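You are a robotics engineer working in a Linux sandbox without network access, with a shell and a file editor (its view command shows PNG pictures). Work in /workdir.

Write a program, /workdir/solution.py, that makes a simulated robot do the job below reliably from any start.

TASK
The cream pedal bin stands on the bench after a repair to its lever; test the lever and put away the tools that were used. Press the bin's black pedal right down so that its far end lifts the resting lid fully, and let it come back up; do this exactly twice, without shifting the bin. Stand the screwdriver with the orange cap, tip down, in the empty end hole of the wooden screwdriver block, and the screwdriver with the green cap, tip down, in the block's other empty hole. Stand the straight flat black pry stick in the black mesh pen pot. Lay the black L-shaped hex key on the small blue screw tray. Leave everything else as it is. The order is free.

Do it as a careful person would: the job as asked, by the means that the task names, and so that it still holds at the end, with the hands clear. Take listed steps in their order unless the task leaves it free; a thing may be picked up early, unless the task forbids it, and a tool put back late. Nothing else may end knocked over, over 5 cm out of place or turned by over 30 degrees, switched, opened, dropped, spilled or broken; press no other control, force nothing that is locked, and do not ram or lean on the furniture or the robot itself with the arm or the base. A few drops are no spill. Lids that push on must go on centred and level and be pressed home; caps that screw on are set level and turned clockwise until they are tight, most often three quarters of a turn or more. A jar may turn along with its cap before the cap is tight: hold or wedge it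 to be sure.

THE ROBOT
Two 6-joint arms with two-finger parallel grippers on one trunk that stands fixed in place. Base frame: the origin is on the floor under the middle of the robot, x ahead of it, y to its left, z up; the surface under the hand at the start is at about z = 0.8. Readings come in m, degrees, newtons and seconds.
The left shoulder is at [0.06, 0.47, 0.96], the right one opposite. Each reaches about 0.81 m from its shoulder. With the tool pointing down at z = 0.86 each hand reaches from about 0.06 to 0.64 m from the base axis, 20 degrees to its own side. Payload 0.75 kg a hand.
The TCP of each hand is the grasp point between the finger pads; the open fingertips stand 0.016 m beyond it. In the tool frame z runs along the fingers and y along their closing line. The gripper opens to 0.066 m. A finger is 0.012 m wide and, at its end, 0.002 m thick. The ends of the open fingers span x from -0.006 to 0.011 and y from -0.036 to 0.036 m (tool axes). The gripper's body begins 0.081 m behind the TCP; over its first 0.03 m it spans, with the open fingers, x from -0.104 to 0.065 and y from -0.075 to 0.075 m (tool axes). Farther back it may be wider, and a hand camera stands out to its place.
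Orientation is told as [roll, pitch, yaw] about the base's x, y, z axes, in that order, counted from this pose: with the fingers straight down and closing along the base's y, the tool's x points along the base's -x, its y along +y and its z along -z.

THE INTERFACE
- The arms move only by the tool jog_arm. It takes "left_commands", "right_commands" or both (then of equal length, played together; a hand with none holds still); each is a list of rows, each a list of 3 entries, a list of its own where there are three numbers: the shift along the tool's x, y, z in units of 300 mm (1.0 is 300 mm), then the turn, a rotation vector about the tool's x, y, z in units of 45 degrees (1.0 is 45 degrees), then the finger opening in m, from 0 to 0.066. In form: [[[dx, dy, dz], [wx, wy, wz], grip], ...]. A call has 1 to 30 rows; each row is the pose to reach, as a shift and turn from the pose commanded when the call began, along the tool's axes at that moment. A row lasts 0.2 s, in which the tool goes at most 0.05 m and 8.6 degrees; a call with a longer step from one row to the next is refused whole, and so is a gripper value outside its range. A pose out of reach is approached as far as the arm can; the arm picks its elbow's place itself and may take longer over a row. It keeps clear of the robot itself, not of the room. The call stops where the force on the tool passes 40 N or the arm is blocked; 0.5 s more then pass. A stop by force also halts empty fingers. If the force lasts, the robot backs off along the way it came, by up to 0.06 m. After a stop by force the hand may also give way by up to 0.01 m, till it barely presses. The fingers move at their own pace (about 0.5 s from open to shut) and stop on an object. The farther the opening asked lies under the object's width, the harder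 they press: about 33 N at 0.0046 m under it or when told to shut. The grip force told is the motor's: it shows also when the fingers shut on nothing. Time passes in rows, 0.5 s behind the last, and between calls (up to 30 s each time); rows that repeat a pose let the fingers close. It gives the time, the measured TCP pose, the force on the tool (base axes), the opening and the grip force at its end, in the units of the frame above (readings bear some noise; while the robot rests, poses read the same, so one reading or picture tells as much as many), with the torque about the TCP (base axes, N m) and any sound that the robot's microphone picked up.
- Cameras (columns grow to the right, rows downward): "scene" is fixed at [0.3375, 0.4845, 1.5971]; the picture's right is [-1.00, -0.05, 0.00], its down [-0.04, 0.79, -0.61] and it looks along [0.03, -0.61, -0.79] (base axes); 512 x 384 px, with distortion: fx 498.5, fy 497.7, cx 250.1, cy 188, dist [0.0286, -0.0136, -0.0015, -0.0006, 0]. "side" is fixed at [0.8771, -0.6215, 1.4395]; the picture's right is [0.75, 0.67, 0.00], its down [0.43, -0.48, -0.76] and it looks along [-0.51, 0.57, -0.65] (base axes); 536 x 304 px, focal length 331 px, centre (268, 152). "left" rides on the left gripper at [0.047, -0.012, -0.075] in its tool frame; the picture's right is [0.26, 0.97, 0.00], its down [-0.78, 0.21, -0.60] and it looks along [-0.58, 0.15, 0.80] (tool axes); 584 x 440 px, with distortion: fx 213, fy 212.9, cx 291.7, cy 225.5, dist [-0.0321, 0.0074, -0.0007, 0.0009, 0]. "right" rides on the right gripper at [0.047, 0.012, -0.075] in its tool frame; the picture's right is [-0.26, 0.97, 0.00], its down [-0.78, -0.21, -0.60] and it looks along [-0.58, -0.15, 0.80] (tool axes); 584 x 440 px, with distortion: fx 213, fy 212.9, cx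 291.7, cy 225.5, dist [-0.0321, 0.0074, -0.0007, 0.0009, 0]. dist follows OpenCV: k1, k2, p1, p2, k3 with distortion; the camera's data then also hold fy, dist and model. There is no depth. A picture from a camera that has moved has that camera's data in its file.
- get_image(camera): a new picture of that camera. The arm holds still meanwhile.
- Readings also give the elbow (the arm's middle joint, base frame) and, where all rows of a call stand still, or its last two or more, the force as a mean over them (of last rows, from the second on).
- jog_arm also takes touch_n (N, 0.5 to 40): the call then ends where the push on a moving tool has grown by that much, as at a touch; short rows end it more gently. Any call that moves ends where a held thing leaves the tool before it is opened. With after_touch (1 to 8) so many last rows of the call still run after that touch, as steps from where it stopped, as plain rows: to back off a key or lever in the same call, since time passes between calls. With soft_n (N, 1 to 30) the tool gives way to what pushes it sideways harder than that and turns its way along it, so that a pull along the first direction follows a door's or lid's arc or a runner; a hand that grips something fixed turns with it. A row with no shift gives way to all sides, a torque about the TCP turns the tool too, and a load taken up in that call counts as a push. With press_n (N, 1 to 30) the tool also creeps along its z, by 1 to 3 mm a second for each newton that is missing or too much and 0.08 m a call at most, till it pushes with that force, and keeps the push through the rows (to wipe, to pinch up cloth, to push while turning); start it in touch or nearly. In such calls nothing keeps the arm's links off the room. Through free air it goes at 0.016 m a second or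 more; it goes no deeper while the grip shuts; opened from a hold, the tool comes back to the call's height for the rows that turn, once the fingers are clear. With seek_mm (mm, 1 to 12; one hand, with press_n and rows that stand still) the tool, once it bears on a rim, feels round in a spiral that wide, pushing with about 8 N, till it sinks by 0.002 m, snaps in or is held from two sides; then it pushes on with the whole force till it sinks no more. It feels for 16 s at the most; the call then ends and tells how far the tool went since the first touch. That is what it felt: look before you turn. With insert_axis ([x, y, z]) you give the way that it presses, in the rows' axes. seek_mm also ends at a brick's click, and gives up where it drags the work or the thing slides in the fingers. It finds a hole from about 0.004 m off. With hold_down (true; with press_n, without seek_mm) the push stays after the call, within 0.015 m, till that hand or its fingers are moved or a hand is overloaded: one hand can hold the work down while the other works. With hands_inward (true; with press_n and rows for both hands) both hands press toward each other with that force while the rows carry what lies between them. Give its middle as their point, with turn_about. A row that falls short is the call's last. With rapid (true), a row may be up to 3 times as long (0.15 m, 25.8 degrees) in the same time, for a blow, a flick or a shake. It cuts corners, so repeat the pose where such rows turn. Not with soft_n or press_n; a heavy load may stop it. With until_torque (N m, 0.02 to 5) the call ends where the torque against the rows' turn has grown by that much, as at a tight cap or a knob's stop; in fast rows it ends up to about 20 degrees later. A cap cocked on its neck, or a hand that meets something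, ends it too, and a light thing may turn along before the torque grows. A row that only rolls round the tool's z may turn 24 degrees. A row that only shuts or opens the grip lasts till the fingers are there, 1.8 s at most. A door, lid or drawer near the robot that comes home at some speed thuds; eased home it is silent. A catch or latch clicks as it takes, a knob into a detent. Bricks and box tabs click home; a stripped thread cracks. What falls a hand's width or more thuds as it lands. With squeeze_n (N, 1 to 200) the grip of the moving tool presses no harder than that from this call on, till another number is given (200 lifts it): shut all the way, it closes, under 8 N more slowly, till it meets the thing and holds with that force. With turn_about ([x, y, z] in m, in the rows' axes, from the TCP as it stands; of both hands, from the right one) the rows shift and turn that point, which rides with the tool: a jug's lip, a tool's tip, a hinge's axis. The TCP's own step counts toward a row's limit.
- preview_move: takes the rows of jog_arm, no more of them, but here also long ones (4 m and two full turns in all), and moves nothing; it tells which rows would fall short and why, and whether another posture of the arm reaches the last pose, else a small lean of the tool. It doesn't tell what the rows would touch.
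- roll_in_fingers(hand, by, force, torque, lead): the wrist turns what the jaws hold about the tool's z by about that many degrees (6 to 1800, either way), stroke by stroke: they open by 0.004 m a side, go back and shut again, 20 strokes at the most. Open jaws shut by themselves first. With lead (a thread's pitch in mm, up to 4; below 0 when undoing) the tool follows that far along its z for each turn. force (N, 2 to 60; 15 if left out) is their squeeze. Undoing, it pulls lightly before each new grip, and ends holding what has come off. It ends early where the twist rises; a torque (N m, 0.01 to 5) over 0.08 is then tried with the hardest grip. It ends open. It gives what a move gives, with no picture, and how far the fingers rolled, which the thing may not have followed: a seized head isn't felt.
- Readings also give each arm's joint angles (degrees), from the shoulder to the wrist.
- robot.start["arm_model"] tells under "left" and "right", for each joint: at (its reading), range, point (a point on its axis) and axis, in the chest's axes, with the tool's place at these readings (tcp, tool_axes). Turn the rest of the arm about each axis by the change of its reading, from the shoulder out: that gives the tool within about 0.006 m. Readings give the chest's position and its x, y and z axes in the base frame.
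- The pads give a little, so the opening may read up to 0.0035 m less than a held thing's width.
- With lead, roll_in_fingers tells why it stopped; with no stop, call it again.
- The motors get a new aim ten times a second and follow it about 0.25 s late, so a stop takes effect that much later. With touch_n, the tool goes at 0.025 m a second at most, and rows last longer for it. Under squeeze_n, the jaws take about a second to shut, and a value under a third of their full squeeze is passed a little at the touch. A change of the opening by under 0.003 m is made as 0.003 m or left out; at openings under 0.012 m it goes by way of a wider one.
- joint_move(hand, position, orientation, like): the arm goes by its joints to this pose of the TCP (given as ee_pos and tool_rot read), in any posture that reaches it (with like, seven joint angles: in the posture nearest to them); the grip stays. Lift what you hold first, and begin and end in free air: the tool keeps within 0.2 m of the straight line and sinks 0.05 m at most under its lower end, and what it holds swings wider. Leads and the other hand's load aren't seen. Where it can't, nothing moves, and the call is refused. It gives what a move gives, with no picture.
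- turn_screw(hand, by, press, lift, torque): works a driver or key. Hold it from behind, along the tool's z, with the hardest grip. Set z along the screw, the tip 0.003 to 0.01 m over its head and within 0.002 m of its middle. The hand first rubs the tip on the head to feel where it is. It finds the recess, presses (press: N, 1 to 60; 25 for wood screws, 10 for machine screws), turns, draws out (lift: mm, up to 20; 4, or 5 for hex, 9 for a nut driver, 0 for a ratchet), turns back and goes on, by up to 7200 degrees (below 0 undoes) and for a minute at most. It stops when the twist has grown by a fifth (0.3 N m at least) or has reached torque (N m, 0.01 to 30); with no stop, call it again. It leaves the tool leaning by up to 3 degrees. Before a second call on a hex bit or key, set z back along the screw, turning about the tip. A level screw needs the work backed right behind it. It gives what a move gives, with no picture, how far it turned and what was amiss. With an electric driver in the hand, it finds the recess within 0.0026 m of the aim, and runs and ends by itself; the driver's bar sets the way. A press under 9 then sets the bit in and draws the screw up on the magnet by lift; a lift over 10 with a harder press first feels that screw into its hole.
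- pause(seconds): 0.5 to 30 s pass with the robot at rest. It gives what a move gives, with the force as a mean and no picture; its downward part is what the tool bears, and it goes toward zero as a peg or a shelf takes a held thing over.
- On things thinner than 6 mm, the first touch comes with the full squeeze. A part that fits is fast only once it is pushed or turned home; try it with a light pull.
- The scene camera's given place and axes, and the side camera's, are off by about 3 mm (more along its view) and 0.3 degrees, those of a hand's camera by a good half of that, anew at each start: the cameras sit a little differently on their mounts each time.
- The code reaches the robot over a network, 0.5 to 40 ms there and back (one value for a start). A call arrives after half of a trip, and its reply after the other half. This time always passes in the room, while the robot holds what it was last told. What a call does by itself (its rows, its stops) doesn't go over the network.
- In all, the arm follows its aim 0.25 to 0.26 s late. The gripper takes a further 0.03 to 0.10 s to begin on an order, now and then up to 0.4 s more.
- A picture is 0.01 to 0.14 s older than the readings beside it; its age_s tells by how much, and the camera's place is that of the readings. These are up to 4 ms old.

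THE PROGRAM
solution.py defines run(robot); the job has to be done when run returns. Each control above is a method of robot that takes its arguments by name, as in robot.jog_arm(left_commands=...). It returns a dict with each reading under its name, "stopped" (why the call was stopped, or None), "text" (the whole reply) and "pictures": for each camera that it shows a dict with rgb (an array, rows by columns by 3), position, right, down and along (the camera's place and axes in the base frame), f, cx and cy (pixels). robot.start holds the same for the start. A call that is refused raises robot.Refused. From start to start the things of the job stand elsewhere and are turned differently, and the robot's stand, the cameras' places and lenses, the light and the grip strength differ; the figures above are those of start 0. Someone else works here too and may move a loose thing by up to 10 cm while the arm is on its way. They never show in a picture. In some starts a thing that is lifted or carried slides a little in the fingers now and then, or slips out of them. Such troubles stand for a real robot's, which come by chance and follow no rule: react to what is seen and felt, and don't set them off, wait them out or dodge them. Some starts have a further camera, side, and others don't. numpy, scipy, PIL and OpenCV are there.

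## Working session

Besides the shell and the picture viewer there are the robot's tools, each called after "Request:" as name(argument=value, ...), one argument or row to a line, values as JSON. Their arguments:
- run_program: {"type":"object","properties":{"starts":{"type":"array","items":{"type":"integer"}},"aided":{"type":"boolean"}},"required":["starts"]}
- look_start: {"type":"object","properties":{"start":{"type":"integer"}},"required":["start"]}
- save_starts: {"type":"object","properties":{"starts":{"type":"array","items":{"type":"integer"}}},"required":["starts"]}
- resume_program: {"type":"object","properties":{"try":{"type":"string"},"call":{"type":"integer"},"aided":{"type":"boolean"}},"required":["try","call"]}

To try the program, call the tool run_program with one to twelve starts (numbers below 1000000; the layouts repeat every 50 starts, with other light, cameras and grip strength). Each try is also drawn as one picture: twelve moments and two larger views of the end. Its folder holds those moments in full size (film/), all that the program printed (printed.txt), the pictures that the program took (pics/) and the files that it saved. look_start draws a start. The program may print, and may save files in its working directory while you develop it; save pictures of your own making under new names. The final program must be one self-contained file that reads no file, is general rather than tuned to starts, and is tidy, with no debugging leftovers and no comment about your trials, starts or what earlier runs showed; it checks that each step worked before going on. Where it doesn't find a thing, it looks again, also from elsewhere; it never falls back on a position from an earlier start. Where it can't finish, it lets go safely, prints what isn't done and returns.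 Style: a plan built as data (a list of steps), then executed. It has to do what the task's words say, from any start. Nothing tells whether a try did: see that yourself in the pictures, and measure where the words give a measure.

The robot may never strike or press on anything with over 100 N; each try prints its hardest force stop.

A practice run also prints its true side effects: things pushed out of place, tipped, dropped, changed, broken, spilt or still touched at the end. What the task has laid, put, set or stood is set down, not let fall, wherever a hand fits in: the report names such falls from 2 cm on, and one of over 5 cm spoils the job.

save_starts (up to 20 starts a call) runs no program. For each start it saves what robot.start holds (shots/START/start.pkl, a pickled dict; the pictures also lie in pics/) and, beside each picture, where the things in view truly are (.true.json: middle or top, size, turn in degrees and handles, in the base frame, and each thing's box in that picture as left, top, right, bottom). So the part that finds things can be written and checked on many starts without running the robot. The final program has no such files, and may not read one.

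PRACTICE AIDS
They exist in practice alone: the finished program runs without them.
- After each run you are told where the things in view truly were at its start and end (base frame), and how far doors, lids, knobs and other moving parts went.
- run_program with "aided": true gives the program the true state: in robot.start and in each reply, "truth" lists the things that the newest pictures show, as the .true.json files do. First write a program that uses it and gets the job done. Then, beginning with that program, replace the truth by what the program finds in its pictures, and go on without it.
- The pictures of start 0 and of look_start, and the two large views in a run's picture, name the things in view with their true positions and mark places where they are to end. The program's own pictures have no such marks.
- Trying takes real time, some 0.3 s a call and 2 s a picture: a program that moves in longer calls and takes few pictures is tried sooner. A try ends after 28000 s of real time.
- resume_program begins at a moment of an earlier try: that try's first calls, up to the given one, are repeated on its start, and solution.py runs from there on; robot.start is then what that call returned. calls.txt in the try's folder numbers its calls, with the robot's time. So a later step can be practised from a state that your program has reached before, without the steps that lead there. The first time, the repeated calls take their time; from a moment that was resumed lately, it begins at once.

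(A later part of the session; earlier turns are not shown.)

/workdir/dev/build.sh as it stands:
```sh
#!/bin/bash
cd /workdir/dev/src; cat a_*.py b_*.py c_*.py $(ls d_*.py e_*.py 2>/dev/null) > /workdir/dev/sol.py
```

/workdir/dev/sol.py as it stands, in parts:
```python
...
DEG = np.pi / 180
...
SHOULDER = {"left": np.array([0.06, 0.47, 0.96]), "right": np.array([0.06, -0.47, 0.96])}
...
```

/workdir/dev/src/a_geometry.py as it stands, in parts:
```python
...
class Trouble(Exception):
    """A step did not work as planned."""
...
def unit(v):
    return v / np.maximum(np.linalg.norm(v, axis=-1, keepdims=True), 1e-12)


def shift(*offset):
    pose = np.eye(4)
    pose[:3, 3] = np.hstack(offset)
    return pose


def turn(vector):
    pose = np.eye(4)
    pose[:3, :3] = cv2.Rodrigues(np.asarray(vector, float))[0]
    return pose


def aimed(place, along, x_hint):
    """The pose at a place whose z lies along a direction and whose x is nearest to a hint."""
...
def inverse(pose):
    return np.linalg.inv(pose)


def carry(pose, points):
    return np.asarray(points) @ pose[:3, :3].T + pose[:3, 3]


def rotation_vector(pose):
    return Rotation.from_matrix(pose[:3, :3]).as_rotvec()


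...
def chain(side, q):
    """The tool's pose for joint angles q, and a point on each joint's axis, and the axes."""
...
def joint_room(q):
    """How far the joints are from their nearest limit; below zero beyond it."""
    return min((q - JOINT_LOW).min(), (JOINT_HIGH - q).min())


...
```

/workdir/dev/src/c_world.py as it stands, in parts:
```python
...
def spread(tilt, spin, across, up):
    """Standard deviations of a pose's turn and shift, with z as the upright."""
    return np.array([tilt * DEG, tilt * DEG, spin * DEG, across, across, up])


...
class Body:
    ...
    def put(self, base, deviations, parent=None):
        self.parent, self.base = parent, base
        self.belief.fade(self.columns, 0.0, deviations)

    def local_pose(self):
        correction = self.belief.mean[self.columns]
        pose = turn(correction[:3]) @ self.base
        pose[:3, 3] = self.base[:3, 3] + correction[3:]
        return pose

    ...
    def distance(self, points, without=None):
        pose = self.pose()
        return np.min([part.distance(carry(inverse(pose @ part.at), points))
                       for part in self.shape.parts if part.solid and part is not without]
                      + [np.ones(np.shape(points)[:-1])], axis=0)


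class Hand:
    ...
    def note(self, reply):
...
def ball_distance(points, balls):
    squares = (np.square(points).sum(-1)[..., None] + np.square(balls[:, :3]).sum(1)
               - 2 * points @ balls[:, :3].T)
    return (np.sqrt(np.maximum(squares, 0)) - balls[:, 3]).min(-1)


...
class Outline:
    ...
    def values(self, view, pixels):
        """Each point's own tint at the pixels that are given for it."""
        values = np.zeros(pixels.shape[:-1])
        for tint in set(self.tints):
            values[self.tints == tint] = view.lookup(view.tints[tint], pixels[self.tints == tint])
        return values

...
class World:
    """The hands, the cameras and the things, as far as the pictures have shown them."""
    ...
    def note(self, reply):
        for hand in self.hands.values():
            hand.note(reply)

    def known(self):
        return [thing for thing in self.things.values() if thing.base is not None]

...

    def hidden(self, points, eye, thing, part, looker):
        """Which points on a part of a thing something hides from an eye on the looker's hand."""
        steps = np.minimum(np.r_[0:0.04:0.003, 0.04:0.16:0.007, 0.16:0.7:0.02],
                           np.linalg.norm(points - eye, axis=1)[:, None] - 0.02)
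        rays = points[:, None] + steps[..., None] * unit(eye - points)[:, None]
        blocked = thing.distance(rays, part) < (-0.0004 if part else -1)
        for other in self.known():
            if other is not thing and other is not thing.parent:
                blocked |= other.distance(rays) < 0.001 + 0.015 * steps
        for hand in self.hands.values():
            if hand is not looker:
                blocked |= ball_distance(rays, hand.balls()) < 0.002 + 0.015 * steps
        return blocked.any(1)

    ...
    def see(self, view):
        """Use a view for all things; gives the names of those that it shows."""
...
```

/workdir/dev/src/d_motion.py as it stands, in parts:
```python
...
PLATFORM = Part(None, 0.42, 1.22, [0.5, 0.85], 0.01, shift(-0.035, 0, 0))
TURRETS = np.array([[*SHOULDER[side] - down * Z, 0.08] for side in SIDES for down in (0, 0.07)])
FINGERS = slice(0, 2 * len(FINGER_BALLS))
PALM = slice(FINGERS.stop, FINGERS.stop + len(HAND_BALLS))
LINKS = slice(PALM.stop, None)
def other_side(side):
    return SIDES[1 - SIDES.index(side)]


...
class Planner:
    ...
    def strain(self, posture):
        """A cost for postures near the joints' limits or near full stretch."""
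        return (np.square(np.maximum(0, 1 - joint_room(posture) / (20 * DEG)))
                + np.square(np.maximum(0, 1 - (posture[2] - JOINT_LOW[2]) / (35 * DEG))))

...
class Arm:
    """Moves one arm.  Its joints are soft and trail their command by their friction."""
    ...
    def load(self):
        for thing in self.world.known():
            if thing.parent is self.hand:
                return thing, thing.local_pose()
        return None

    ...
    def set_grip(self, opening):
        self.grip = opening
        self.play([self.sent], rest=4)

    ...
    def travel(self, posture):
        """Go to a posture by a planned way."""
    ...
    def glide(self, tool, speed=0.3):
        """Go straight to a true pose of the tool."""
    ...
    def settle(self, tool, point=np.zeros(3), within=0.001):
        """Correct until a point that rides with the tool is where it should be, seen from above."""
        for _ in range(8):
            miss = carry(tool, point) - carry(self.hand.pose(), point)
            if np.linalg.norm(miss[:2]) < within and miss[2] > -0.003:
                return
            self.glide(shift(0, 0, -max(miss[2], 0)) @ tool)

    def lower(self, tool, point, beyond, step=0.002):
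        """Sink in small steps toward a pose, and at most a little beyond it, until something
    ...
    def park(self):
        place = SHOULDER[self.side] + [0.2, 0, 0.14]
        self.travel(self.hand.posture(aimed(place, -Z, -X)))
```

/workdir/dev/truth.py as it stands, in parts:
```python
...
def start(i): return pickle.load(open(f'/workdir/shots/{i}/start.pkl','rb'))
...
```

```bash
cd /workdir; cat dev/src/d_motion.py
```

```text
# ---------------------------------------------------------------- planning and moving

PLATFORM = Part(None, 0.42, 1.22, [0.5, 0.85], 0.01, shift(-0.035, 0, 0))
TURRETS = np.array([[*SHOULDER[side] - down * Z, 0.08] for side in SIDES for down in (0, 0.07)])
FINGERS = slice(0, 2 * len(FINGER_BALLS))
PALM = slice(FINGERS.stop, FINGERS.stop + len(HAND_BALLS))
LINKS = slice(PALM.stop, None)


def other_side(side):
    return SIDES[1 - SIDES.index(side)]


def between(start, end, share):
    """The pose a share of the way along the straight line between two poses."""
    pose = turn(share * rotation_vector(end @ inverse(start))) @ start
    pose[:3, 3] = start[:3, 3] + share * (end - start)[:3, 3]
    return pose


class Planner:
    """Finds postures and ways for one arm that keep it clear of everything else."""

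    def __init__(self, world, side):
        self.world, self.hand = world, world.hands[side]

    def room(self, postures, opening, load=None, ignore=(), floor=None):
        """The least distance to spare, beyond the margins, in each of several postures.

        A load is a thing and its pose in the tool frame.  Fingers and load may touch the bench
        unless a floor is given, above which they have to stay.
        """
        balls = np.array([self.hand.balls(q, opening) for q in postures])
        own = balls[:, LINKS] - [0, 0, 0, 0.022]
        margins = np.zeros(balls.shape[1])
        margins[FINGERS], margins[PALM], margins[LINKS] = 0.001, 0.008, 0.015
        slim = margins < 0.002
        if load:
            held = np.vstack([part.balls() for part in load[0].shape.parts])
            carried = [np.column_stack([carry(self.hand.pose(q) @ load[1], held[:, :3]), held[:, 3]])
                       for q in postures]
            balls = np.concatenate([balls, carried], 1)
            margins, slim = np.pad(margins, (0, len(held))), np.pad(slim, (0, len(held)), "maximum")
        points = balls[..., :3]
        gaps = [points[..., 2] - (floor or BENCH) + (slim if floor is None else 0),
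                PLATFORM.distance(carry(inverse(PLATFORM.at), points)) - 0.01,
                ball_distance(points, self.world.hands[other_side(self.hand.side)].balls()) - 0.02]
        for thing in self.world.known():
            if thing not in ignore and thing.parent is not self.hand and thing is not (load or [0])[0]:
                gaps.append(thing.distance(points))
        room = (np.min(gaps, 0) - balls[..., 3] - margins).min(1)
        palms = balls[:, :PALM.stop - 3]
        selves = [(ball_distance(palm[:, :3], np.vstack([links[1:], TURRETS])) - palm[:, 3]).min()
                  for palm, links in zip(palms, own)]
        return np.minimum(room, 3 * np.array(selves))

    def strain(self, posture):
        """A cost for postures near the joints' limits or near full stretch."""
        return (np.square(np.maximum(0, 1 - joint_room(posture) / (20 * DEG)))
                + np.square(np.maximum(0, 1 - (posture[2] - JOINT_LOW[2]) / (35 * DEG))))

    def route(self, goal, opening, load):
        """Postures that lead from the present one to a goal through free air."""
        def room(postures):
            return self.room(postures, opening, load, floor=BENCH + 0.035)

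        def is_clear(a, b):
            postures = line(a, b, int(np.abs(a - b).max() / (2.5 * DEG)) + 2)
            places = np.array([self.hand.pose(q)[:3, 3] for q in postures])
            leeway = spare - 0.002 + 0.15 * np.linalg.norm(places[:, None] - end_places, axis=2)
            return (room(postures) >= np.minimum(0.025, leeway.min(1))).all()

        ends = [self.hand.read, goal]
        spare, end_places = room(ends), np.array([self.hand.pose(q)[:3, 3] for q in ends])
        nodes = ends + [self.hand.posture(shift(offset) @ self.hand.pose(q))
                        for q in ends for back in (0, 0.08) for up in (0.05, 0.14)
                        for offset in [up * Z - back * heading(q[0])]]
        random = self.world.random
        for share in random.uniform(0, 1, 60):
            nodes.append(ends[0] + share * (goal - ends[0])
                         + random.normal([0, -15, 0, 0, 0, 0], [20, 15, 15, 15, 15, 15]) * DEG)
        nodes = np.array(ends + [q for q in nodes[2:] if joint_room(q) > 0])
        nodes = nodes[np.r_[True, True, room(nodes[2:]) > np.minimum(0.025, spare.min() + 0.005)]]
        costs = np.linalg.norm((nodes[:, None] - nodes) * [3, 3, 2, 1, 1, 0.5], axis=2) + 0.2
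        checked = set()
        while True:
            previous = dijkstra(costs, indices=1, return_predecessors=True)[1]
            if previous[0] < 0:
                raise Trouble("there is no free way for the arm")
            way = [0]
            while way[-1] != 1:
                way.append(previous[way[-1]])
            for a, b in zip(way, way[1:]):
                if (a, b) not in checked and not is_clear(nodes[a], nodes[b]):
                    costs[a, b] = costs[b, a] = 0
                    break
                checked.add((a, b))
            else:
                return nodes[way[1:]]

    def viewpoints(self, thing, points, across=None, distances=(0.2, 0.28, 0.36)):
        """Postures from which the hand's camera sees points on or near a thing, the best first.

        With across, the line of sight should be square to that direction.
        """
        view, middle = self.world.first_views[self.hand.side], points.mean(0)
        mount, rated = view.camera.local_pose(), []
        for distance, elevation, azimuth, roll in itertools.product(
                distances, (80, 60, 42, 25), range(0, 360, 20), range(0, 360, 45)):
            sight = -heading(azimuth * DEG, elevation * DEG)
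            tool = (aimed(middle - distance * sight, sight, Z) @ turn(Z * roll * DEG)
                    @ turn(Y * 9 * DEG) @ shift(-mount[:3, 3]))
            posture = self.hand.posture(tool)
            if joint_room(posture) > 0:
                framed = view.shows(view.project(points, tool @ mount)[0])
                cost = (2 * distance + 0.3 * self.strain(posture)
                        + 0.05 * np.abs(posture - self.hand.read).sum())
                if across is not None:
                    cost += 1.5 * (sight @ across) ** 2 + 0.7 * sight[2] ** 2
                rated.append((cost - 3 * framed.mean(), cost, posture, framed, carry(tool, mount[:3, 3])))
        good = []
        for _, cost, posture, framed, eye in sorted(rated, key=lambda entry: entry[0])[:400]:
            if len(good) < 30 and self.room([posture], OPEN, floor=BENCH + 0.035)[0] > 0.02:
                seen = framed & ~self.world.hidden(points, eye, thing, False, self.hand)
                good.append((cost - 3 * seen.mean(), posture, eye))
        chosen = []
        for _, posture, eye in sorted(good, key=lambda entry: entry[0]):
            if all(np.linalg.norm(eye - other) > 0.09 for _, other in chosen):
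                chosen.append((posture, eye))
        return [posture for posture, _ in chosen]


class Arm:
    """Moves one arm.  Its joints are soft and trail their command by their friction."""

    def __init__(self, robot, world, side):
        self.robot, self.world, self.side = robot, world, side
        self.hand, self.planner = world.hands[side], Planner(world, side)
        self.sent, self.grip, self.force = self.hand.read, OPEN, np.zeros(3)

    def load(self):
        for thing in self.world.known():
            if thing.parent is self.hand:
                return thing, thing.local_pose()
        return None

    def play(self, postures, speed=1.0, rest=0):
        """Command a run of postures; speed 1 is about 0.2 m a second."""
        poses = []
        for a, b in zip([self.sent, *postures], postures):
            fine = [chain(self.side, q)[0] for q in line(a, b, 9)]
            rate = max(max(np.linalg.norm((q - p)[:3, 3]) / 0.04,
                           np.linalg.norm(rotation_vector(inverse(p) @ q)) / (7.5 * DEG))
                       for p, q in zip(fine, fine[1:]))
            count = int(max(8 * rate, np.abs(a - b).max() / (9 * DEG)) / speed) + 1
            poses += list(line(a, b, count + 1)[1:])
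        poses += [poses[-1]] * rest
        for first in range(0, len(poses), 30):
            origin = inverse(chain(self.side, self.sent)[0])
            steps = [origin @ chain(self.side, q)[0] for q in poses[first:first + 30]]
            rows = [[(step[:3, 3] / 0.3).tolist(), (rotation_vector(step) / (45 * DEG)).tolist(),
                     float(self.grip)] for step in steps]
            reply = self.robot.jog_arm(**{self.side + "_commands": rows})
            self.world.note(reply)
            self.sent = poses[first + len(rows) - 1]
            self.force = np.array(reply[self.side + "_ft_force"])
            if reply["stopped"]:
                self.sent = self.hand.read
                raise Trouble(f"the {self.side} arm stopped: {reply['stopped']}")

    def set_grip(self, opening):
        self.grip = opening
        self.play([self.sent], rest=4)

    def lag_toward(self, posture):
        """How far the joints will trail their command on the way to a posture."""
        reach = np.linalg.norm((carry(self.hand.pose(), -0.1 * Z) - SHOULDER[self.side])[:2])
        onward = np.array([-0.13, -0.3, -0.2, -0.08, -0.1, -0.15]) * DEG
        back = np.array([0.13, max(0.5, 3.6 * reach - 0.35), 0.15, 0.08, 0.15, 0.15]) * DEG
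        lag, change = self.hand.read - self.sent, posture - self.hand.read
        return np.select([change > 0.04 * DEG, change < -0.04 * DEG],
                         [np.minimum(lag, onward), np.maximum(lag, back)], lag)

    def travel(self, posture):
        """Go to a posture by a planned way."""
        if np.abs(posture - self.hand.read).max() < 0.01:
            return
        way = list(self.planner.route(posture, max(self.grip, self.hand.opening), self.load()))
        last = ([self.hand.read] + way)[-2]
        rising = posture[1] < last[1]
        way[-1] = posture - np.array([0, 1.0 if rising else -0.4, 0, 0, 0, 0]) * DEG
        brake = way[-1] + (last - way[-1]) * min(0.5, 3 * DEG / np.abs(last - way[-1]).max())
        self.play(way[:-1] + [brake, (brake + 2 * way[-1]) / 3, way[-1]], rest=2)
        if np.abs(posture - self.hand.read).max() > 5 * DEG:
            self.sent = self.hand.read
            raise Trouble(f"the {self.side} arm fell short")

    def glide(self, tool, speed=0.3):
        """Go straight to a true pose of the tool."""
        start = self.hand.pose()
        count = int(np.linalg.norm((tool - start)[:3, 3]) / 0.02) + 1
        postures = [self.hand.posture(between(start, tool, (k + 1) / count)) for k in range(count)]
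        if min(joint_room(q) for q in postures) < -6 * DEG:
            raise Trouble(f"the {self.side} arm can't reach there")
        lag = self.lag_toward(postures[-1])
        if np.linalg.norm((tool - start)[:3, 3]) > 0.005:
            postures.insert(0, self.hand.read)
        self.play([q - lag for q in postures], speed)

    def settle(self, tool, point=np.zeros(3), within=0.001):
        """Correct until a point that rides with the tool is where it should be, seen from above."""
        for _ in range(8):
            miss = carry(tool, point) - carry(self.hand.pose(), point)
            if np.linalg.norm(miss[:2]) < within and miss[2] > -0.003:
                return
            self.glide(shift(0, 0, -max(miss[2], 0)) @ tool)

    def lower(self, tool, point, beyond, step=0.002):
        """Sink in small steps toward a pose, and at most a little beyond it, until something
        bears the hand.  Gives the height of a point of the tool over its goal, and whether it
        is borne."""
        heights = [(carry(self.hand.pose(), point) - carry(tool, point))[2]]
        for _ in range(int((heights[0] + beyond) / step * 1.5) + 6):
            self.glide(shift(0, 0, heights[-1] - step) @ tool)
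            heights.append((carry(self.hand.pose(), point) - carry(tool, point))[2])
            print("      low", np.round((carry(self.hand.pose(), point) - carry(tool, point)) * 1000, 1), self.force, "lag %.1f" % (1000 * (chain(self.side, self.hand.read)[0] - chain(self.side, self.sent)[0])[2, 3]))  # DEBUG
            if len(heights) > 3 and heights[-4] - heights[-1] < 0.8 * step:
                self.play([self.eased(1.5 * step)])
                return heights[-1], True
            if heights[-1] < -beyond:
                break
        return heights[-1], False

    def eased(self, height):
        """The present command, raised by a height."""
        return joints_for(self.side, shift(0, 0, height) @ chain(self.side, self.sent)[0])

    def park(self):
        place = SHOULDER[self.side] + [0.2, 0, 0.14]
        self.travel(self.hand.posture(aimed(place, -Z, -X)))
```

```bash
cd /workdir; cat solution.py; cat dev/dbg.py dev/rep.py dev/truth.py dev/probe_head.py dev/probe2.py dev/mont.py; ls shots/0 shots/0/pics; cat runs/006_start0/calls.txt | head -20
```

```text
import sys; sys.path.insert(0,'/workdir/dev')
from probe2 import *
def run(robot):
    b=JB(robot)
    try:
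        b.to('left',[0.25,0.45,1.08],rotm([0,0,0]),quiet=True)
        for p,r in[([0.40,-0.15,1.0],[0,0,0]),([0.47,-0.38,0.90],[0,0,17]),([0.455,-0.37,0.90],[0,0,100]),([0.36,-0.235,0.88],[0,0,0]),([0.33,-0.21,0.87],[0,0,70]),([0.36,-0.11,0.87],[0,0,90]),([0.37,-0.01,0.88],[0,0,80]),([0.38,0.02,0.92],[0,-10,0]),
                   ([0.45,0.03,0.92],[0,-15,20]),([0.49,0.0,0.90],[0,-30,45]),([0.44,0.0,0.88],[0,-30,25]),([0.33,0.03,0.93],[0,-15,90]),([0.42,0.0,1.05],[0,-55,25])]:
            if b.to('right',p,rotm(r),quiet=True,hold=4): b.pic('right')
        b.to('right',[0.40,-0.10,1.0],rotm([0,0,0]),quiet=True)
        b.to('left',[0.38,0.10,1.03],rotm([0,-50,-90]),quiet=True,hold=4)
        for g in(0.066,0.03,0.0):
            for yaw in(0,90):
                b.to('right',[0.40,-0.10,1.0],rotm([0,0,yaw]),g=g,quiet=True,hold=5); b.pic('left')
            b.pic('right')
        b.to('right',[0.40,-0.10,1.0],rotm([0,0,0]),g=0.014,quiet=True,hold=5); b.pic('right'); b.pic('scene'); b.pic('side')
        b.to('left',[0.25,0.45,1.08],rotm([0,0,0]),quiet=True)
        b.to('right',[0.30,-0.15,0.95],rotm([0,0,0]),quiet=True)
        for d in([0.3,0,0.25],[0.3,0,0.33],[0.2,0,0.4],[0.5,0,0.4],[0.8,0,0.4]):
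            print(d,robot.preview_move(right_commands=[[d,[0,0,0],0.014]])['text'])
        b.to('right',[0.52,-0.10,1.0],rotm([0,-90,10]),quiet=True)
        q=b.qc['right'].copy(); p,R=fk('right',q)
        for k in range(10):
            b.jgo('right',near('right',p+[0,0,-0.003*k],R,q),speed=0.02,hold=0,tag='slow'); print(b.last['right_ee_pos']); o=b.rec(('pause',),robot.pause(seconds=1)); print('   ',o['right_ee_pos'],o['right_ft_force'])
    finally: b.save()
import sys,pickle,time; sys.path.insert(0,'/workdir/dev')
import sol; from sol import *; from truth import truth,start,IDS
np.set_printoptions(precision=1,suppress=True,linewidth=220)
NAMES={'screw tray':'screw tray','block':'driver block','orange driver':'star driver','green driver':'five point driver','pen pot':'pen pot','bin':'pedal','hex key':'hex key','pry stick':'nylon pry stick','blue driver':'cross driver','yellow driver':'flat driver'}
def centre(t):
    n=t.name; off={'screw tray':[0,0,.0045],'block':[0,0,.021],'pen pot':[0,0,.049],'bin':[0,0,.039],'hex key':[0,0.0153,0],'pry stick':[0,0,0]}.get(n,[0.0605,0,0])
    return carry(t.pose(),off)
def errs(w,T):
    return {t.name:(centre(t)-T[NAMES[t.name]]['centre'])*1000 for t in w.known() if NAMES[t.name] in T}
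def picture(view):
    s=view.tints['pale']+1.1; d=view.tints['orange']/2.5; r=(s+d)/2; return np.clip(np.stack([r+view.tints['blue']/3,(s-d)/2,r],-1)*220,0,255).astype(np.uint8)
def draw(w,view,sc=1):
    im=picture(view); im[view.free<.5]=im[view.free<.5]*[.8,.6,.6]+[40,0,0]
    im=cv2.resize(im,None,fx=sc,fy=sc,interpolation=cv2.INTER_CUBIC)
    for t in w.known():
        o=w.outline(view,t)
        if not len(o.points): continue
        u=view.project(carry(t.pose(),o.points))[0]; off,f,m=o.edges(view,u,2)
        for a,b,c in zip(u,off,f): cv2.circle(im,tuple(int(round(x)) for x in (a+.5)*sc-.5),1,(0,255,0) if c and abs(b)<1.2 else (0,0,255),-1)
    c=np.zeros((440*sc,584*sc,3),np.uint8); im=im[:440*sc,:584*sc]; c[:im.shape[0],:im.shape[1]]=im; return c
def sheet(ims,cols,out='/workdir/dev/s0.png'):
    ims=list(ims)
    while len(ims)%cols: ims.append(ims[0]*0)
    cv2.imwrite(out,np.vstack([np.hstack(ims[i:i+cols]) for i in range(0,len(ims),cols)]))
def true_pose(name,T):
    t=T[NAMES[name]]; c=np.array(t['centre'],float); yaw=t.get('yaw',0)*DEG
    if name=='screw tray': return shift(c[:2],0.8)@turn(Z*yaw)
    if name=='block': return shift(c[:2],0.8)@turn(Z*yaw)
    if name=='pen pot': return shift(c[:2],0.8)
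    if name=='bin': return shift(c[:2],0.8)@turn(Z*20*DEG)
    if name=='pry stick': return shift(c[:2],0.802)@turn(Z*yaw)
    if name=='hex key':
        h=np.array(t['handles'][0])-c; s=-np.sign(h@heading(yaw+np.pi/2)); return shift(c[:2],0.8025)@turn(Z*yaw)@turn(X*np.pi*(s<0))@shift(0,-0.0153,0)
    if name in STANDING: return shift(c)@ALONG_X@shift(-0.0605,0,0)
    return shift(c[:2],0.8068)@turn(Z*(yaw+np.pi/2))@shift(-0.0605,0,0)
from dbg import *; import os
run=sys.argv[1]; L=pickle.load(open(run+'/log.pkl','rb')); T=truth(int(run.split('start')[1])%50); w=World(); ims=[]; line_=[]; RES={}
def log(view,thing,vis,found):
    n=thing.name[:4]
    if vis is None: line_.append(f'?{n}{"+" if found else "-"}{thing.likeness:.2f}')
    elif vis>=0.12: line_.append(f'{n} {vis:.1f}/{w.debug[5]:.1f}/{w.debug[3]:.0f}{"" if found else "!!"}')
    if found and view.camera.parent:
        o,off,f,chi,px,_=w.debug
        for p,n_,t,a,b,c in zip(o.points,o.normals,o.tints,off,f,px): RES.setdefault(thing.name,[]).append((*p,a,b,c,t))
w.debug_log=log
for tag,o in L:
    if 'left_ee_pos' in o: w.note(o)
    for c,p in sorted(o.get('pictures',{}).items(),key=lambda a:a[0] in SIDES):
        if c not in SIDES and os.environ.get('NOFIX'): continue
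        t0=time.time(); v=w.view(c,p); line_.clear(); w.see(v); print(len(ims),c,'%.1fs'%(time.time()-t0),' '.join(line_),'| wob',w.belief.mean[w.hands[c].changing]/DEG if c in SIDES else ''); ims.append(draw(w,v))
for k,e in errs(w,T).items(): print(k,e)
for h in w.hands.values(): print(h.side,w.belief.mean[h.lasting]/DEG,np.sqrt(np.diag(w.belief.cov))[h.lasting]/DEG)
for c in w.cameras.values(): print(c.name,w.belief.mean[c.columns]*([57.3]*3+[1000]*3))
pickle.dump(RES,open('/tmp/res.pkl','wb'))
sel=[int(a) for a in sys.argv[2:]] or range(9); sheet([ims[i] for i in sel],3)
import json,glob,pickle,os
def truth(i):
    T={}
    for f in glob.glob(f'/workdir/shots/{i}/pics/*.true.json'):
        for t in json.load(open(f))['things']: T[t['name']]=t
    return T
def start(i): return pickle.load(open(f'/workdir/shots/{i}/start.pkl','rb'))
IDS=sorted(int(a) for a in os.listdir('/workdir/shots'))
import numpy as np, pickle, os, time, sys
from scipy.spatial.transform import Rotation as Rot
R0=np.diag([-1.,1,-1])
def rotm(rpy): return Rot.from_euler('xyz',rpy,degrees=True).as_matrix()@R0
def rpy(R): return Rot.from_matrix(R@R0.T).as_euler('xyz',degrees=True)
class Bot:
    def __init__(s,robot):
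        s.r=robot; s.last=robot.start; s.log=[('start',robot.start)]
        s.cmd={h:s.pose(h) for h in('left','right')}; s.g={h:s.last[h+'_gripper_width'] if s.last[h+'_gripper_width']<0.065 else 0.066 for h in('left','right')}
    def pose(s,h): return np.array(s.last[h+'_ee_pos']),rotm(s.last[h+'_tool_rot'])
    def rec(s,tag,o): s.last=o; s.log.append((tag,o)); return o
    def go(s,h,p=None,R=None,g=None,step=0.03,ang=6,hold=0,tag='',**kw):
        p0,Ra=s.cmd[h]; p=p0 if p is None else np.array(p,float); R=Ra if R is None else R
        if g is not None: s.g[h]=g
        d=Ra.T@(p-p0); w=Rot.from_matrix(Ra.T@R).as_rotvec()
        n=int(max(1,np.ceil(np.linalg.norm(d)/step),np.ceil(np.degrees(np.linalg.norm(w))/ang)))
        if n+hold>30:
            s.go(h,(p0+p)/2,Ra@Rot.from_rotvec(w/2).as_matrix(),g,step,ang,0,tag,**kw); return s.go(h,p,R,g,step,ang,hold,tag,**kw)
        rows=[[(d*min(k,n)/n/0.3).tolist(),(np.degrees(w)*min(k,n)/n/45).tolist(),s.g[h]] for k in range(1,n+1+hold)]
        o=s.rec(('go',h,tag,p,R),s.r.jog_arm(**{h+'_commands':rows},**kw)); s.cmd[h]=(p,R)
        q,Q=s.pose(h)
        print(tag,h,'t',o['clock'],'err',np.round((q-p)*1000,1),np.round(Rot.from_matrix(Q@R.T).as_rotvec(degrees=True),1),'F',o[h+'_ft_force'],'w',o[h+'_gripper_width'],'q',o[h+'_joint angles'],'stop',o['stopped'],list(o.get('pictures',{})))
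        return o
    def pic(s,c,tag=''): return s.rec(('pic',c,tag),s.r.get_image(camera=c))
    def save(s): pickle.dump(s.log,open('log.pkl','wb'))
import sys; sys.path.insert(0,'/workdir/dev')
from probe_head import *; from kin import *
class JB(Bot):
    def __init__(s,robot):
        Bot.__init__(s,robot); s.qc={h:near(h,*s.cmd[h],q6(h,s.last[h+'_joint angles'])) for h in s.cmd}
    def jgo(s,h,q,g=None,hold=2,tag='',speed=1.0,quiet=False,**kw):
        if g is not None: s.g[h]=g
        q0=s.qc[h]; n=1
        while True:
            P=[fk(h,q0+(q-q0)*k/n) for k in range(n+1)]
            if all(np.linalg.norm(a[0]-b[0])<0.04*speed and Rot.from_matrix(a[1].T@b[1]).magnitude()<np.radians(8*speed) for a,b in zip(P,P[1:])) and abs(q-q0).max()/n<np.radians(9*speed): break
            n+=1
        if n>18: s.jgo(h,(q+q0)/2,g,0,tag,speed,True,**kw); return s.jgo(h,q,g,hold,tag,speed,quiet,**kw)
        p0,Ra=s.cmd[h]; P=P[1:]+[P[-1]]*hold
        rows=[[(Ra.T@(p-p0)/0.3).tolist(),(Rot.from_matrix(Ra.T@R).as_rotvec(degrees=True)/45).tolist(),s.g[h]] for p,R in P]
        o=s.rec(('jgo',h,tag,q),s.r.jog_arm(**{h+'_commands':rows},**kw)); s.cmd[h]=P[-1]; s.qc[h]=q
        if not quiet or o['stopped']: print(tag,h,o['clock'],'lag',np.round(np.degrees(q6(h,o[h+'_joint angles'])-q),1),'F',o[h+'_ft_force'],o['stopped'])
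        return o
    def to(s,h,p,R,**kw):
        sol=[q for q in ik(h,np.array(p,float),R) if q[4]>0]
        if not sol: print('no ik',p); return
        return s.jgo(h,sol[0],**kw)
import cv2,sys,numpy as np
out=sys.argv[1]; cols=int(sys.argv[2]); sc=float(sys.argv[3]); ims=[]
for f in sys.argv[4:]:
    im=cv2.imread(f); c=np.zeros((440,584,3),np.uint8); im=im[:440,:584]; c[:im.shape[0],:im.shape[1]]=im
    c=cv2.resize(c,None,fx=sc,fy=sc,interpolation=cv2.INTER_CUBIC if sc>1 else cv2.INTER_AREA); cv2.putText(c,f.split('/')[-1][:-4],(4,16),0,0.5,(0,0,255),1); ims.append(c)
while len(ims)%cols: ims.append(ims[0]*0)
cv2.imwrite(out,np.vstack([np.hstack(ims[i:i+cols]) for i in range(0,len(ims),cols)]))
shots/0:
pics
start.pkl

shots/0/pics:
000_left.json
000_left.png
000_left.true.json
000_right.json
000_right.png
000_right.true.json
000_scene.json
000_scene.png
000_scene.true.json
000_side.json
000_side.png
000_side.true.json
1 3.4 s jog_arm
2 5.5 s jog_arm
3 5.6 s get_image
4 8.4 s jog_arm
5 8.4 s get_image
6 12.0 s jog_arm
7 12.0 s get_image
8 16.2 s jog_arm
9 16.2 s get_image
10 19.4 s jog_arm
11 19.4 s get_image
12 21.4 s jog_arm
13 21.4 s get_image
14 23.6 s jog_arm
15 23.6 s get_image
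16 27.2 s jog_arm
17 27.2 s get_image
18 30.0 s jog_arm
19 30.0 s get_image
20 32.4 s jog_arm
```

View /workdir/start0/pics/000_scene.png

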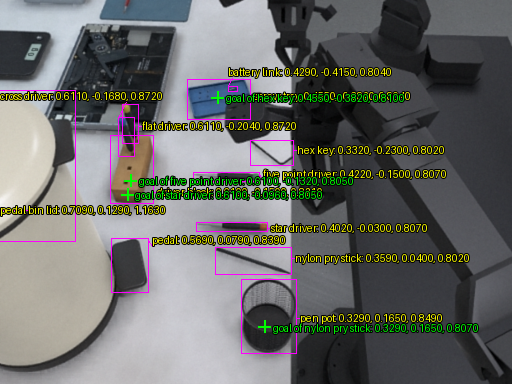

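View /workdir/start0/pics/000_side.png

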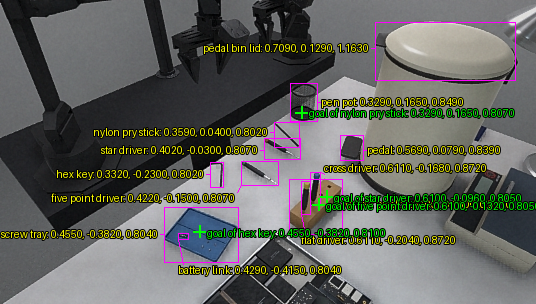

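```bash
cd /workdir/dev; ./build.sh; cat > stiff.py <<'E'
from dbg import *
np.set_printoptions(precision=3)
R=[]
for run in ('005_start0','005_start100','006_start0'):
    L=pickle.load(open(f'/workdir/runs/{run}/log.pkl','rb')); w=World(); rows=[]
    for tag,o in L:
        if 'left_ee_pos' not in o: continue
        w.note(o)
        if tag[0]=='jgo':
            h=tag[1]; q=w.hands[h].read; sent=tag[3]; tool,pts,ax=chain(h,q)
            F=np.array(o[h+'_ft_force']); M=np.array(o[h+'_moment'])
            tau=np.array([a@(M+np.cross(tool[:3,3]-p,F)) for p,a in zip(pts,ax)])
            if np.abs(q-sent).max()<3*DEG: rows.append(np.r_[q-sent,tau,np.linalg.norm((carry(tool,-0.1*Z)-SHOULDER[h])[:2])])
    a=np.array(rows); print(run,len(a))
    for j in range(6):
        A=np.c_[a[:,j],np.ones(len(a)),a[:,12]]; c,res,*_=np.linalg.lstsq(A,a[:,6+j],rcond=None); print(j,c,'rms',np.std(A@c-a[:,6+j]),'sd',np.std(a[:,6+j]))
E
python stiff.py
```

```text
005_start0 212
0 [18.874 -0.057  0.039] rms 0.787934631982408 sd 0.7947020594098013
1 [49.809 -0.124  0.665] rms 1.707556463063748 sd 1.8568325639815173
2 [386.349  -4.553  11.172] rms 2.4863164703777976 sd 3.557310732871862
3 [ 9.914  0.018 -0.011] rms 0.36797430457426916 sd 0.3778505405670543
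4 [89.544 -0.901  1.938] rms 2.2995388230431417 sd 2.3715190799516805
5 [ 0.217  0.005 -0.008] rms 0.04905989931816241 sd 0.049105254045443116
005_start100 212
0 [24.103 -0.159  0.269] rms 0.7979026078346952 sd 0.8086400663332641
1 [44.471  0.125  0.407] rms 1.731685901476945 sd 1.844645178116542
2 [379.613  -3.858   8.588] rms 2.5067579967334885 sd 3.595199842116864
3 [12.746  0.036 -0.028] rms 0.3660560090431719 sd 0.3783317137944789
4 [64.137 -0.88   1.961] rms 2.3326943605439125 sd 2.3753034702845928
5 [ 0.453  0.01  -0.037] rms 0.05345972661407217 sd 0.053752149150685935
006_start0 35
0 [28.33  -1.277  2.716] rms 0.5366867879937983 sd 0.562246676915507
1 [40.257 -1.258  1.504] rms 1.9509832822096334 sd 2.042055203021242
2 [343.243  -4.741  10.385] rms 2.639440277686408 sd 3.8412733502934286
3 [-14.957  -0.296   0.287] rms 0.2880900058526025 sd 0.3049243651416938
4 [-99.061  -4.068   8.753] rms 2.317336397638623 sd 2.547900025657404
5 [-1.239  0.048 -0.059] rms 0.043487935301119225 sd 0.043998216574554314
```

```bash
cd /workdir/dev/src; python - <<'E'
import re
s=open('d_motion.py').read()
a=s.index('    def room(self'); b=s.index('    def strain(self')
s=s[:a]+'''    def room(self, postures, opening, load=None, touched=None):
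        """The least distance to spare, beyond the margins, in each of several postures.

        A load is a thing and its pose in the tool frame.  Fingers and load stay well above the
        bench unless a thing is named that they may touch there.
        """
        balls = np.array([self.hand.balls(q, opening) for q in postures])
        margins = np.zeros(balls.shape[1])
        margins[FINGERS], margins[PALM], margins[LINKS] = 0.001, 0.008, 0.015
        selves = [(ball_distance(palm[:, :3], np.vstack([links - [0, 0, 0, 0.022], TURRETS]))
                   - palm[:, 3]).min()
                  for palm, links in zip(balls[:, :PALM.stop - 3], balls[:, LINKS.start + 1:])]
        free = np.zeros(balls.shape[:2], bool)
        free[:, FINGERS] = balls[:, FINGERS, 2] < BENCH + 0.06
        if load:
            held = np.vstack([part.balls() for part in load[0].shape.parts])
            carried = np.tile(held, (len(postures), 1, 1))
            carried[..., :3] = [carry(self.hand.pose(q) @ load[1], held[:, :3]) for q in postures]
            balls, margins = np.concatenate([balls, carried], 1), np.pad(margins, (0, len(held)))
            free = np.pad(free, ((0, 0), (0, len(held))), constant_values=True)
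        points = balls[..., :3]
        gaps = [points[..., 2] - BENCH + (free if touched else -0.035),
                PLATFORM.distance(carry(inverse(PLATFORM.at), points)) - 0.01,
                ball_distance(points, self.world.hands[other_side(self.hand.side)].balls()) - 0.02]
        for thing in self.world.known():
            if not (load and thing is load[0]):
                gaps.append(thing.distance(points) + (free if thing is touched else 0))
        room = (np.min(gaps, 0) - balls[..., 3] - margins).min(1)
        return np.minimum(room, 3 * np.array(selves))

    def costs(self, tools, rise, opening, touched, load=None):
        """How awkward it is to come straight down to each pose; infinite where it can't be."""
        costs = np.full(len(tools), np.inf)
        for k, tool in enumerate(tools):
            if joint_room(self.hand.posture(tool)) > 0:
                postures = [self.hand.posture(shift(up * Z) @ tool) for up in (0, rise / 3, rise)]
                if min(map(joint_room, postures)) > 0:
                    room = self.room(postures, opening, load, touched).min()
                    if room > 0:
                        costs[k] = max(map(self.strain, postures)) + 2 * np.exp(-room / 0.006)
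        return costs

'''+s[b:]
s=s.replace("self.room(postures, opening, load, floor=BENCH + 0.035)","self.room(postures, opening, load)")
s=s.replace("self.room([posture], OPEN, floor=BENCH + 0.035)[0]","self.room([posture], OPEN)[0]")
s=s.replace('''            tool = (aimed(middle - distance * sight, sight, Z) @ turn(Z * roll * DEG)
                    @ turn(Y * 9 * DEG) @ shift(-mount[:3, 3]))
''','''            tool = self.aiming(middle - distance * sight, middle, roll * DEG)
''')
s=s.replace('''    def viewpoints(self''','''    def aiming(self, eye, target, roll=0.0):
        """The tool's pose at which its camera, at eye, has a target beside the fingers."""
        mount = self.world.cameras[self.hand.side].local_pose()[:3, 3]
        return aimed(eye, target - eye, -X) @ turn(Z * roll) @ turn(Y * 9 * DEG) @ shift(-mount)

    def viewpoints(self''')
s=s.replace("distances, (80, 60, 42, 25), range(0, 360, 20), range(0, 360, 45))","distances, (80, 60, 42, 25), range(5, 360, 20), range(0, 360, 45))")
open('d_motion.py','w').write(s)
s=open('c_world.py').read()
s=s.replace('''    def hidden(self''','''    def doubt(self, body, point, other):
        """How unsure it is, seen from above, where a body's point lies relative to another body."""
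        twists = body.twists() - other.twists()
        moves = (twists[3:] + np.cross(twists[:3].T, carry(body.pose(), point)).T)[:2]
        return np.sqrt(np.linalg.eigvalsh(moves @ self.belief.cov @ moves.T).max())

    def hidden(self''')
s=s.replace('''    def local_pose(self):''','''    def loosen(self, deviations):
        """Allow for a move that the body may have made."""
        self.belief.cov[self.columns, self.columns] += np.square(deviations)

    def local_pose(self):''')
open('c_world.py','w').write(s)
E
cat > e_job.py <<'E'

# ---------------------------------------------------------------- looking and handling

# Where the hand cameras stand for a look over the bench, and what they aim at: side, y, x, y.
OUTLOOKS = [("right", -0.13, 0.33, -0.13), ("right", -0.16, 0.53, -0.08),
            ("right", -0.36, 0.40, -0.36), ("left", 0.10, 0.33, 0.08),
            ("left", 0.14, 0.50, 0.14), ("left", 0.28, 0.38, 0.28),
            ("right", -0.26, 0.30, -0.26), ("right", -0.30, 0.56, -0.28),
            ("right", -0.50, 0.42, -0.52), ("left", -0.02, 0.42, -0.02),
            ("left", 0.42, 0.42, 0.44), ("right", -0.02, 0.24, 0.0)]
FIRST_OUTLOOKS = 6
GRIPPED = np.array([2 * DEG, 4 * DEG, 1.5 * DEG, 0.003, 0.0006, 0.002])      # in the tool frame
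SLID = np.array([0.3 * DEG, 4 * DEG, 0.3 * DEG, 0.003, 0.0001, 0.002])


class Job:
    """Both arms and the cameras, and what the steps of the plan have in common."""

    def __init__(self, robot):
        self.robot, self.world = robot, World()
        self.world.debug_log = robot.debug_log  # DEBUG
        robot.job = self  # DEBUG
        self.world.note(robot.start)
        self.things = self.world.things
        self.arms = {side: Arm(robot, self.world, side) for side in SIDES}
        for side in SIDES:
            self.world.see(self.world.view(side, robot.start["pictures"][side]))

    def view(self, camera):
        return self.world.view(camera, self.robot.get_image(camera=camera)["pictures"][camera])

    def look(self, arm):
        return self.world.see(self.view(arm.side))

    def other(self, arm):
        return self.arms[other_side(arm.side)]

    def holder(self, thing):
        return next((arm for arm in self.arms.values() if thing.parent is arm.hand), None)

    def look_out(self, side, eye_y, *target):
        """Look over a part of the bench, if that hand is free."""
        arm = self.arms[side]
        tool = arm.planner.aiming(np.array([0.25, eye_y, 1.13]), np.array([*target, BENCH]))
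        posture = arm.hand.posture(tool)
        if arm.load() or joint_room(posture) < 0:
            return
        if not self.other(arm).load():
            self.other(arm).park()
        if arm.planner.room([posture], OPEN)[0] > 0:
            arm.grip = OPEN
            arm.travel(posture)
            self.look(arm)

    def survey(self):
        for outlook in OUTLOOKS[:FIRST_OUTLOOKS]:
            self.look_out(*outlook)

    def find(self, *things):
        """Look round for those of the things whose place isn't known."""
        for thing in things:
            last = thing.pose()[:2, 3] if thing.base is not None else None
            outlooks = OUTLOOKS[::-1] if last is None else sorted(
                OUTLOOKS, key=lambda outlook: np.linalg.norm(outlook[2:] - last))
            for outlook in outlooks:
                if not thing.likeness:
                    self.look_out(*outlook)
            if not thing.likeness:
                raise Trouble(f"the {thing.name} was not found")

    def inspect(self, arm, thing, points, across=None):
        """Look at points on a thing from one viewpoint after another, giving what is seen."""
        arm.grip = OPEN
        for posture in arm.planner.viewpoints(thing, points, across)[:3]:
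            arm.travel(posture)
            yield self.look(arm)

    def take(self, arm, thing, grasp, widths):
        """Pick a thing up with the tool at a pose in its frame; gives whether it was there."""
        self.other(arm).park()
        expected = thing.pose()
        arm.grip = OPEN
        arm.travel(arm.hand.posture(shift(PICK_RISE * Z) @ expected @ grasp))
        for height in (0.03, 0.012):
            if thing.name not in self.look(arm):
                thing.likeness = 0.0
            if not thing.likeness or has_moved(expected, thing.pose()):
                arm.glide(shift(PICK_RISE * Z) @ expected @ grasp)
                return False
            arm.grip = widths[1] + PICK_PLAY
            arm.glide(shift(height * Z) @ thing.pose() @ grasp)
        tool = thing.pose() @ grasp
        arm.settle(shift(0.012 * Z) @ tool, FINGERTIP)
        height, borne = arm.lower(tool, FINGERTIP, 0.012)
        if not borne or height > 0.008:
            raise Trouble(f"the fingers did not reach the bench beside the {thing.name}")
        arm.set_grip(0.0)
        print("   grip", arm.hand.opening, "height", height)  # DEBUG
        if not widths[0] < arm.hand.opening < widths[1]:
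            arm.set_grip(widths[1] + PICK_PLAY)
            thing.likeness = 0.0
            raise Trouble(f"the fingers did not close on the {thing.name}")
        self.taken_from = arm.hand.pose()
        thing.put(inverse(grasp), GRIPPED, arm.hand)
        arm.glide(shift(0.03 * Z) @ arm.hand.pose())
        self.check_hold(arm, thing)
        return True

    def check_hold(self, arm, thing):
        """See how a thing lies in the fingers by now; gives the names of all that is seen."""
        thing.loosen(SLID)
        shown = self.look(arm)
        if arm.hand.opening < 0.0015:
            raise Trouble(f"the {thing.name} has left the fingers")
        return shown

    def let_go(self, arm, thing, parent=None):
        """Open the fingers a little and draw them away from a thing."""
        pose = thing.pose()
        arm.set_grip(min(arm.hand.opening + 0.008, OPEN))
        thing.put(inverse(parent.pose()) @ pose if parent else pose, spread(3, 3, 0.003, 0.003),
                  parent)
        arm.glide(arm.hand.pose() @ shift(-0.035 * Z))

    def recover(self):
        """After a trouble, lay down what is held and lift the hands clear."""
        for arm in self.arms.values():
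            if arm.load():
                thing = arm.load()[0]
                if arm.hand.opening > 0.0015:
                    arm.rise()
                    arm.travel(arm.hand.posture(shift(0.03 * Z) @ self.taken_from))
                    arm.lower(self.taken_from, FINGERTIP, 0.008)
                self.let_go(arm, thing)
                thing.likeness = 0.0
            arm.rise()


PICK_RISE, PICK_PLAY = 0.07, 0.012


def has_moved(before, after):
    return (np.linalg.norm((after - before)[:3, 3]) > 0.015
            or np.linalg.norm(rotation_vector(after @ inverse(before))) > 12 * DEG)


# ---------------------------------------------------------------- the kinds of steps

@dataclass
class PutAway:
    """Take a slim tool from the bench and set it down in or on its home."""
    words: str
    thing: str
    home: str

    def grasps(self, thing):
        """Poses of the tool in the thing's frame, each with a cost."""
        pose = thing.pose()
        for (place, sense, dislike), lean, roll, flip in itertools.product(
                self.holds, self.leans, (0, -14, 14), (1, -1)):
            axis = unit(pose[:3, 0] * [1, 1, 0]) * sense
            tool = (shift(carry(pose, place * X)) @ turn(axis * roll * DEG)
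                    @ aimed(np.zeros(3), axis * np.tan(lean * DEG) - Z, axis * flip))
            reach = pose[2, 3] - BENCH
            lowest = min(tool[2, :3] @ (corner + side * self.widths[1] / 2 * Y)
                         for corner in FINGER[0][:2] for side in (1, -1))
            tips = carry(tool, FINGERTIP) - tool[:3, 3]
            tool[:3, 3] -= tips
            tool[:3, 3] += tool[:3, 2] * (reach + lowest - tips[2]) / -tool[2, 2]
            if reach + lowest - tips[2] > 0.0005 or roll == 0:
                yield inverse(pose) @ tool, dislike + abs(roll) / 20 + self.dislike(lean, flip)

    def dislike(self, lean, flip):
        return 0.0

    def best_spot(self, arm, thing, held, home):
        """The cost and the pose, in the home's frame, of the handiest way to set it down."""
        spots, dislikes = zip(*self.spots(thing, home, held))
        costs = dislikes + arm.planner.costs([home.pose() @ spot @ inverse(held) for spot in spots],
                                             self.rise, self.widths[1] + 0.008, home, (thing, held))
        return costs.min(), spots[np.argmin(costs)]

    def best_grasp(self, job, thing, home):
        grasps, dislikes = zip(*self.grasps(thing))
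        options = []
        for arm in job.arms.values():
            costs = dislikes + arm.planner.costs([thing.pose() @ grasp for grasp in grasps],
                                                 PICK_RISE, self.widths[1] + PICK_PLAY, thing)
            options += [(cost, arm, grasp) for cost, grasp in zip(costs, grasps)]
        best = (np.inf,)
        for cost, arm, grasp in sorted(options, key=lambda option: option[0]):
            if cost < best[0]:
                cost += self.best_spot(arm, thing, inverse(grasp), home)[0]
                best = min(best, (cost, arm, grasp), key=lambda option: option[0])
        if np.isinf(best[0]):
            raise Trouble(f"no hand can get at the {thing.name}")
        print("   grasp cost %.2f" % best[0], best[1].side)  # DEBUG
        return best[1:]

    def do(self, job):
        thing, home = job.things[self.thing], job.things[self.home]
        for _ in range(4):
            job.find(home, thing)
            for arm in job.arms.values():
                arm.park()
            if job.take(*self.best_grasp(job, thing, home)[:1], thing, None, self.widths):
                break
E
```

```text
(no output)
```

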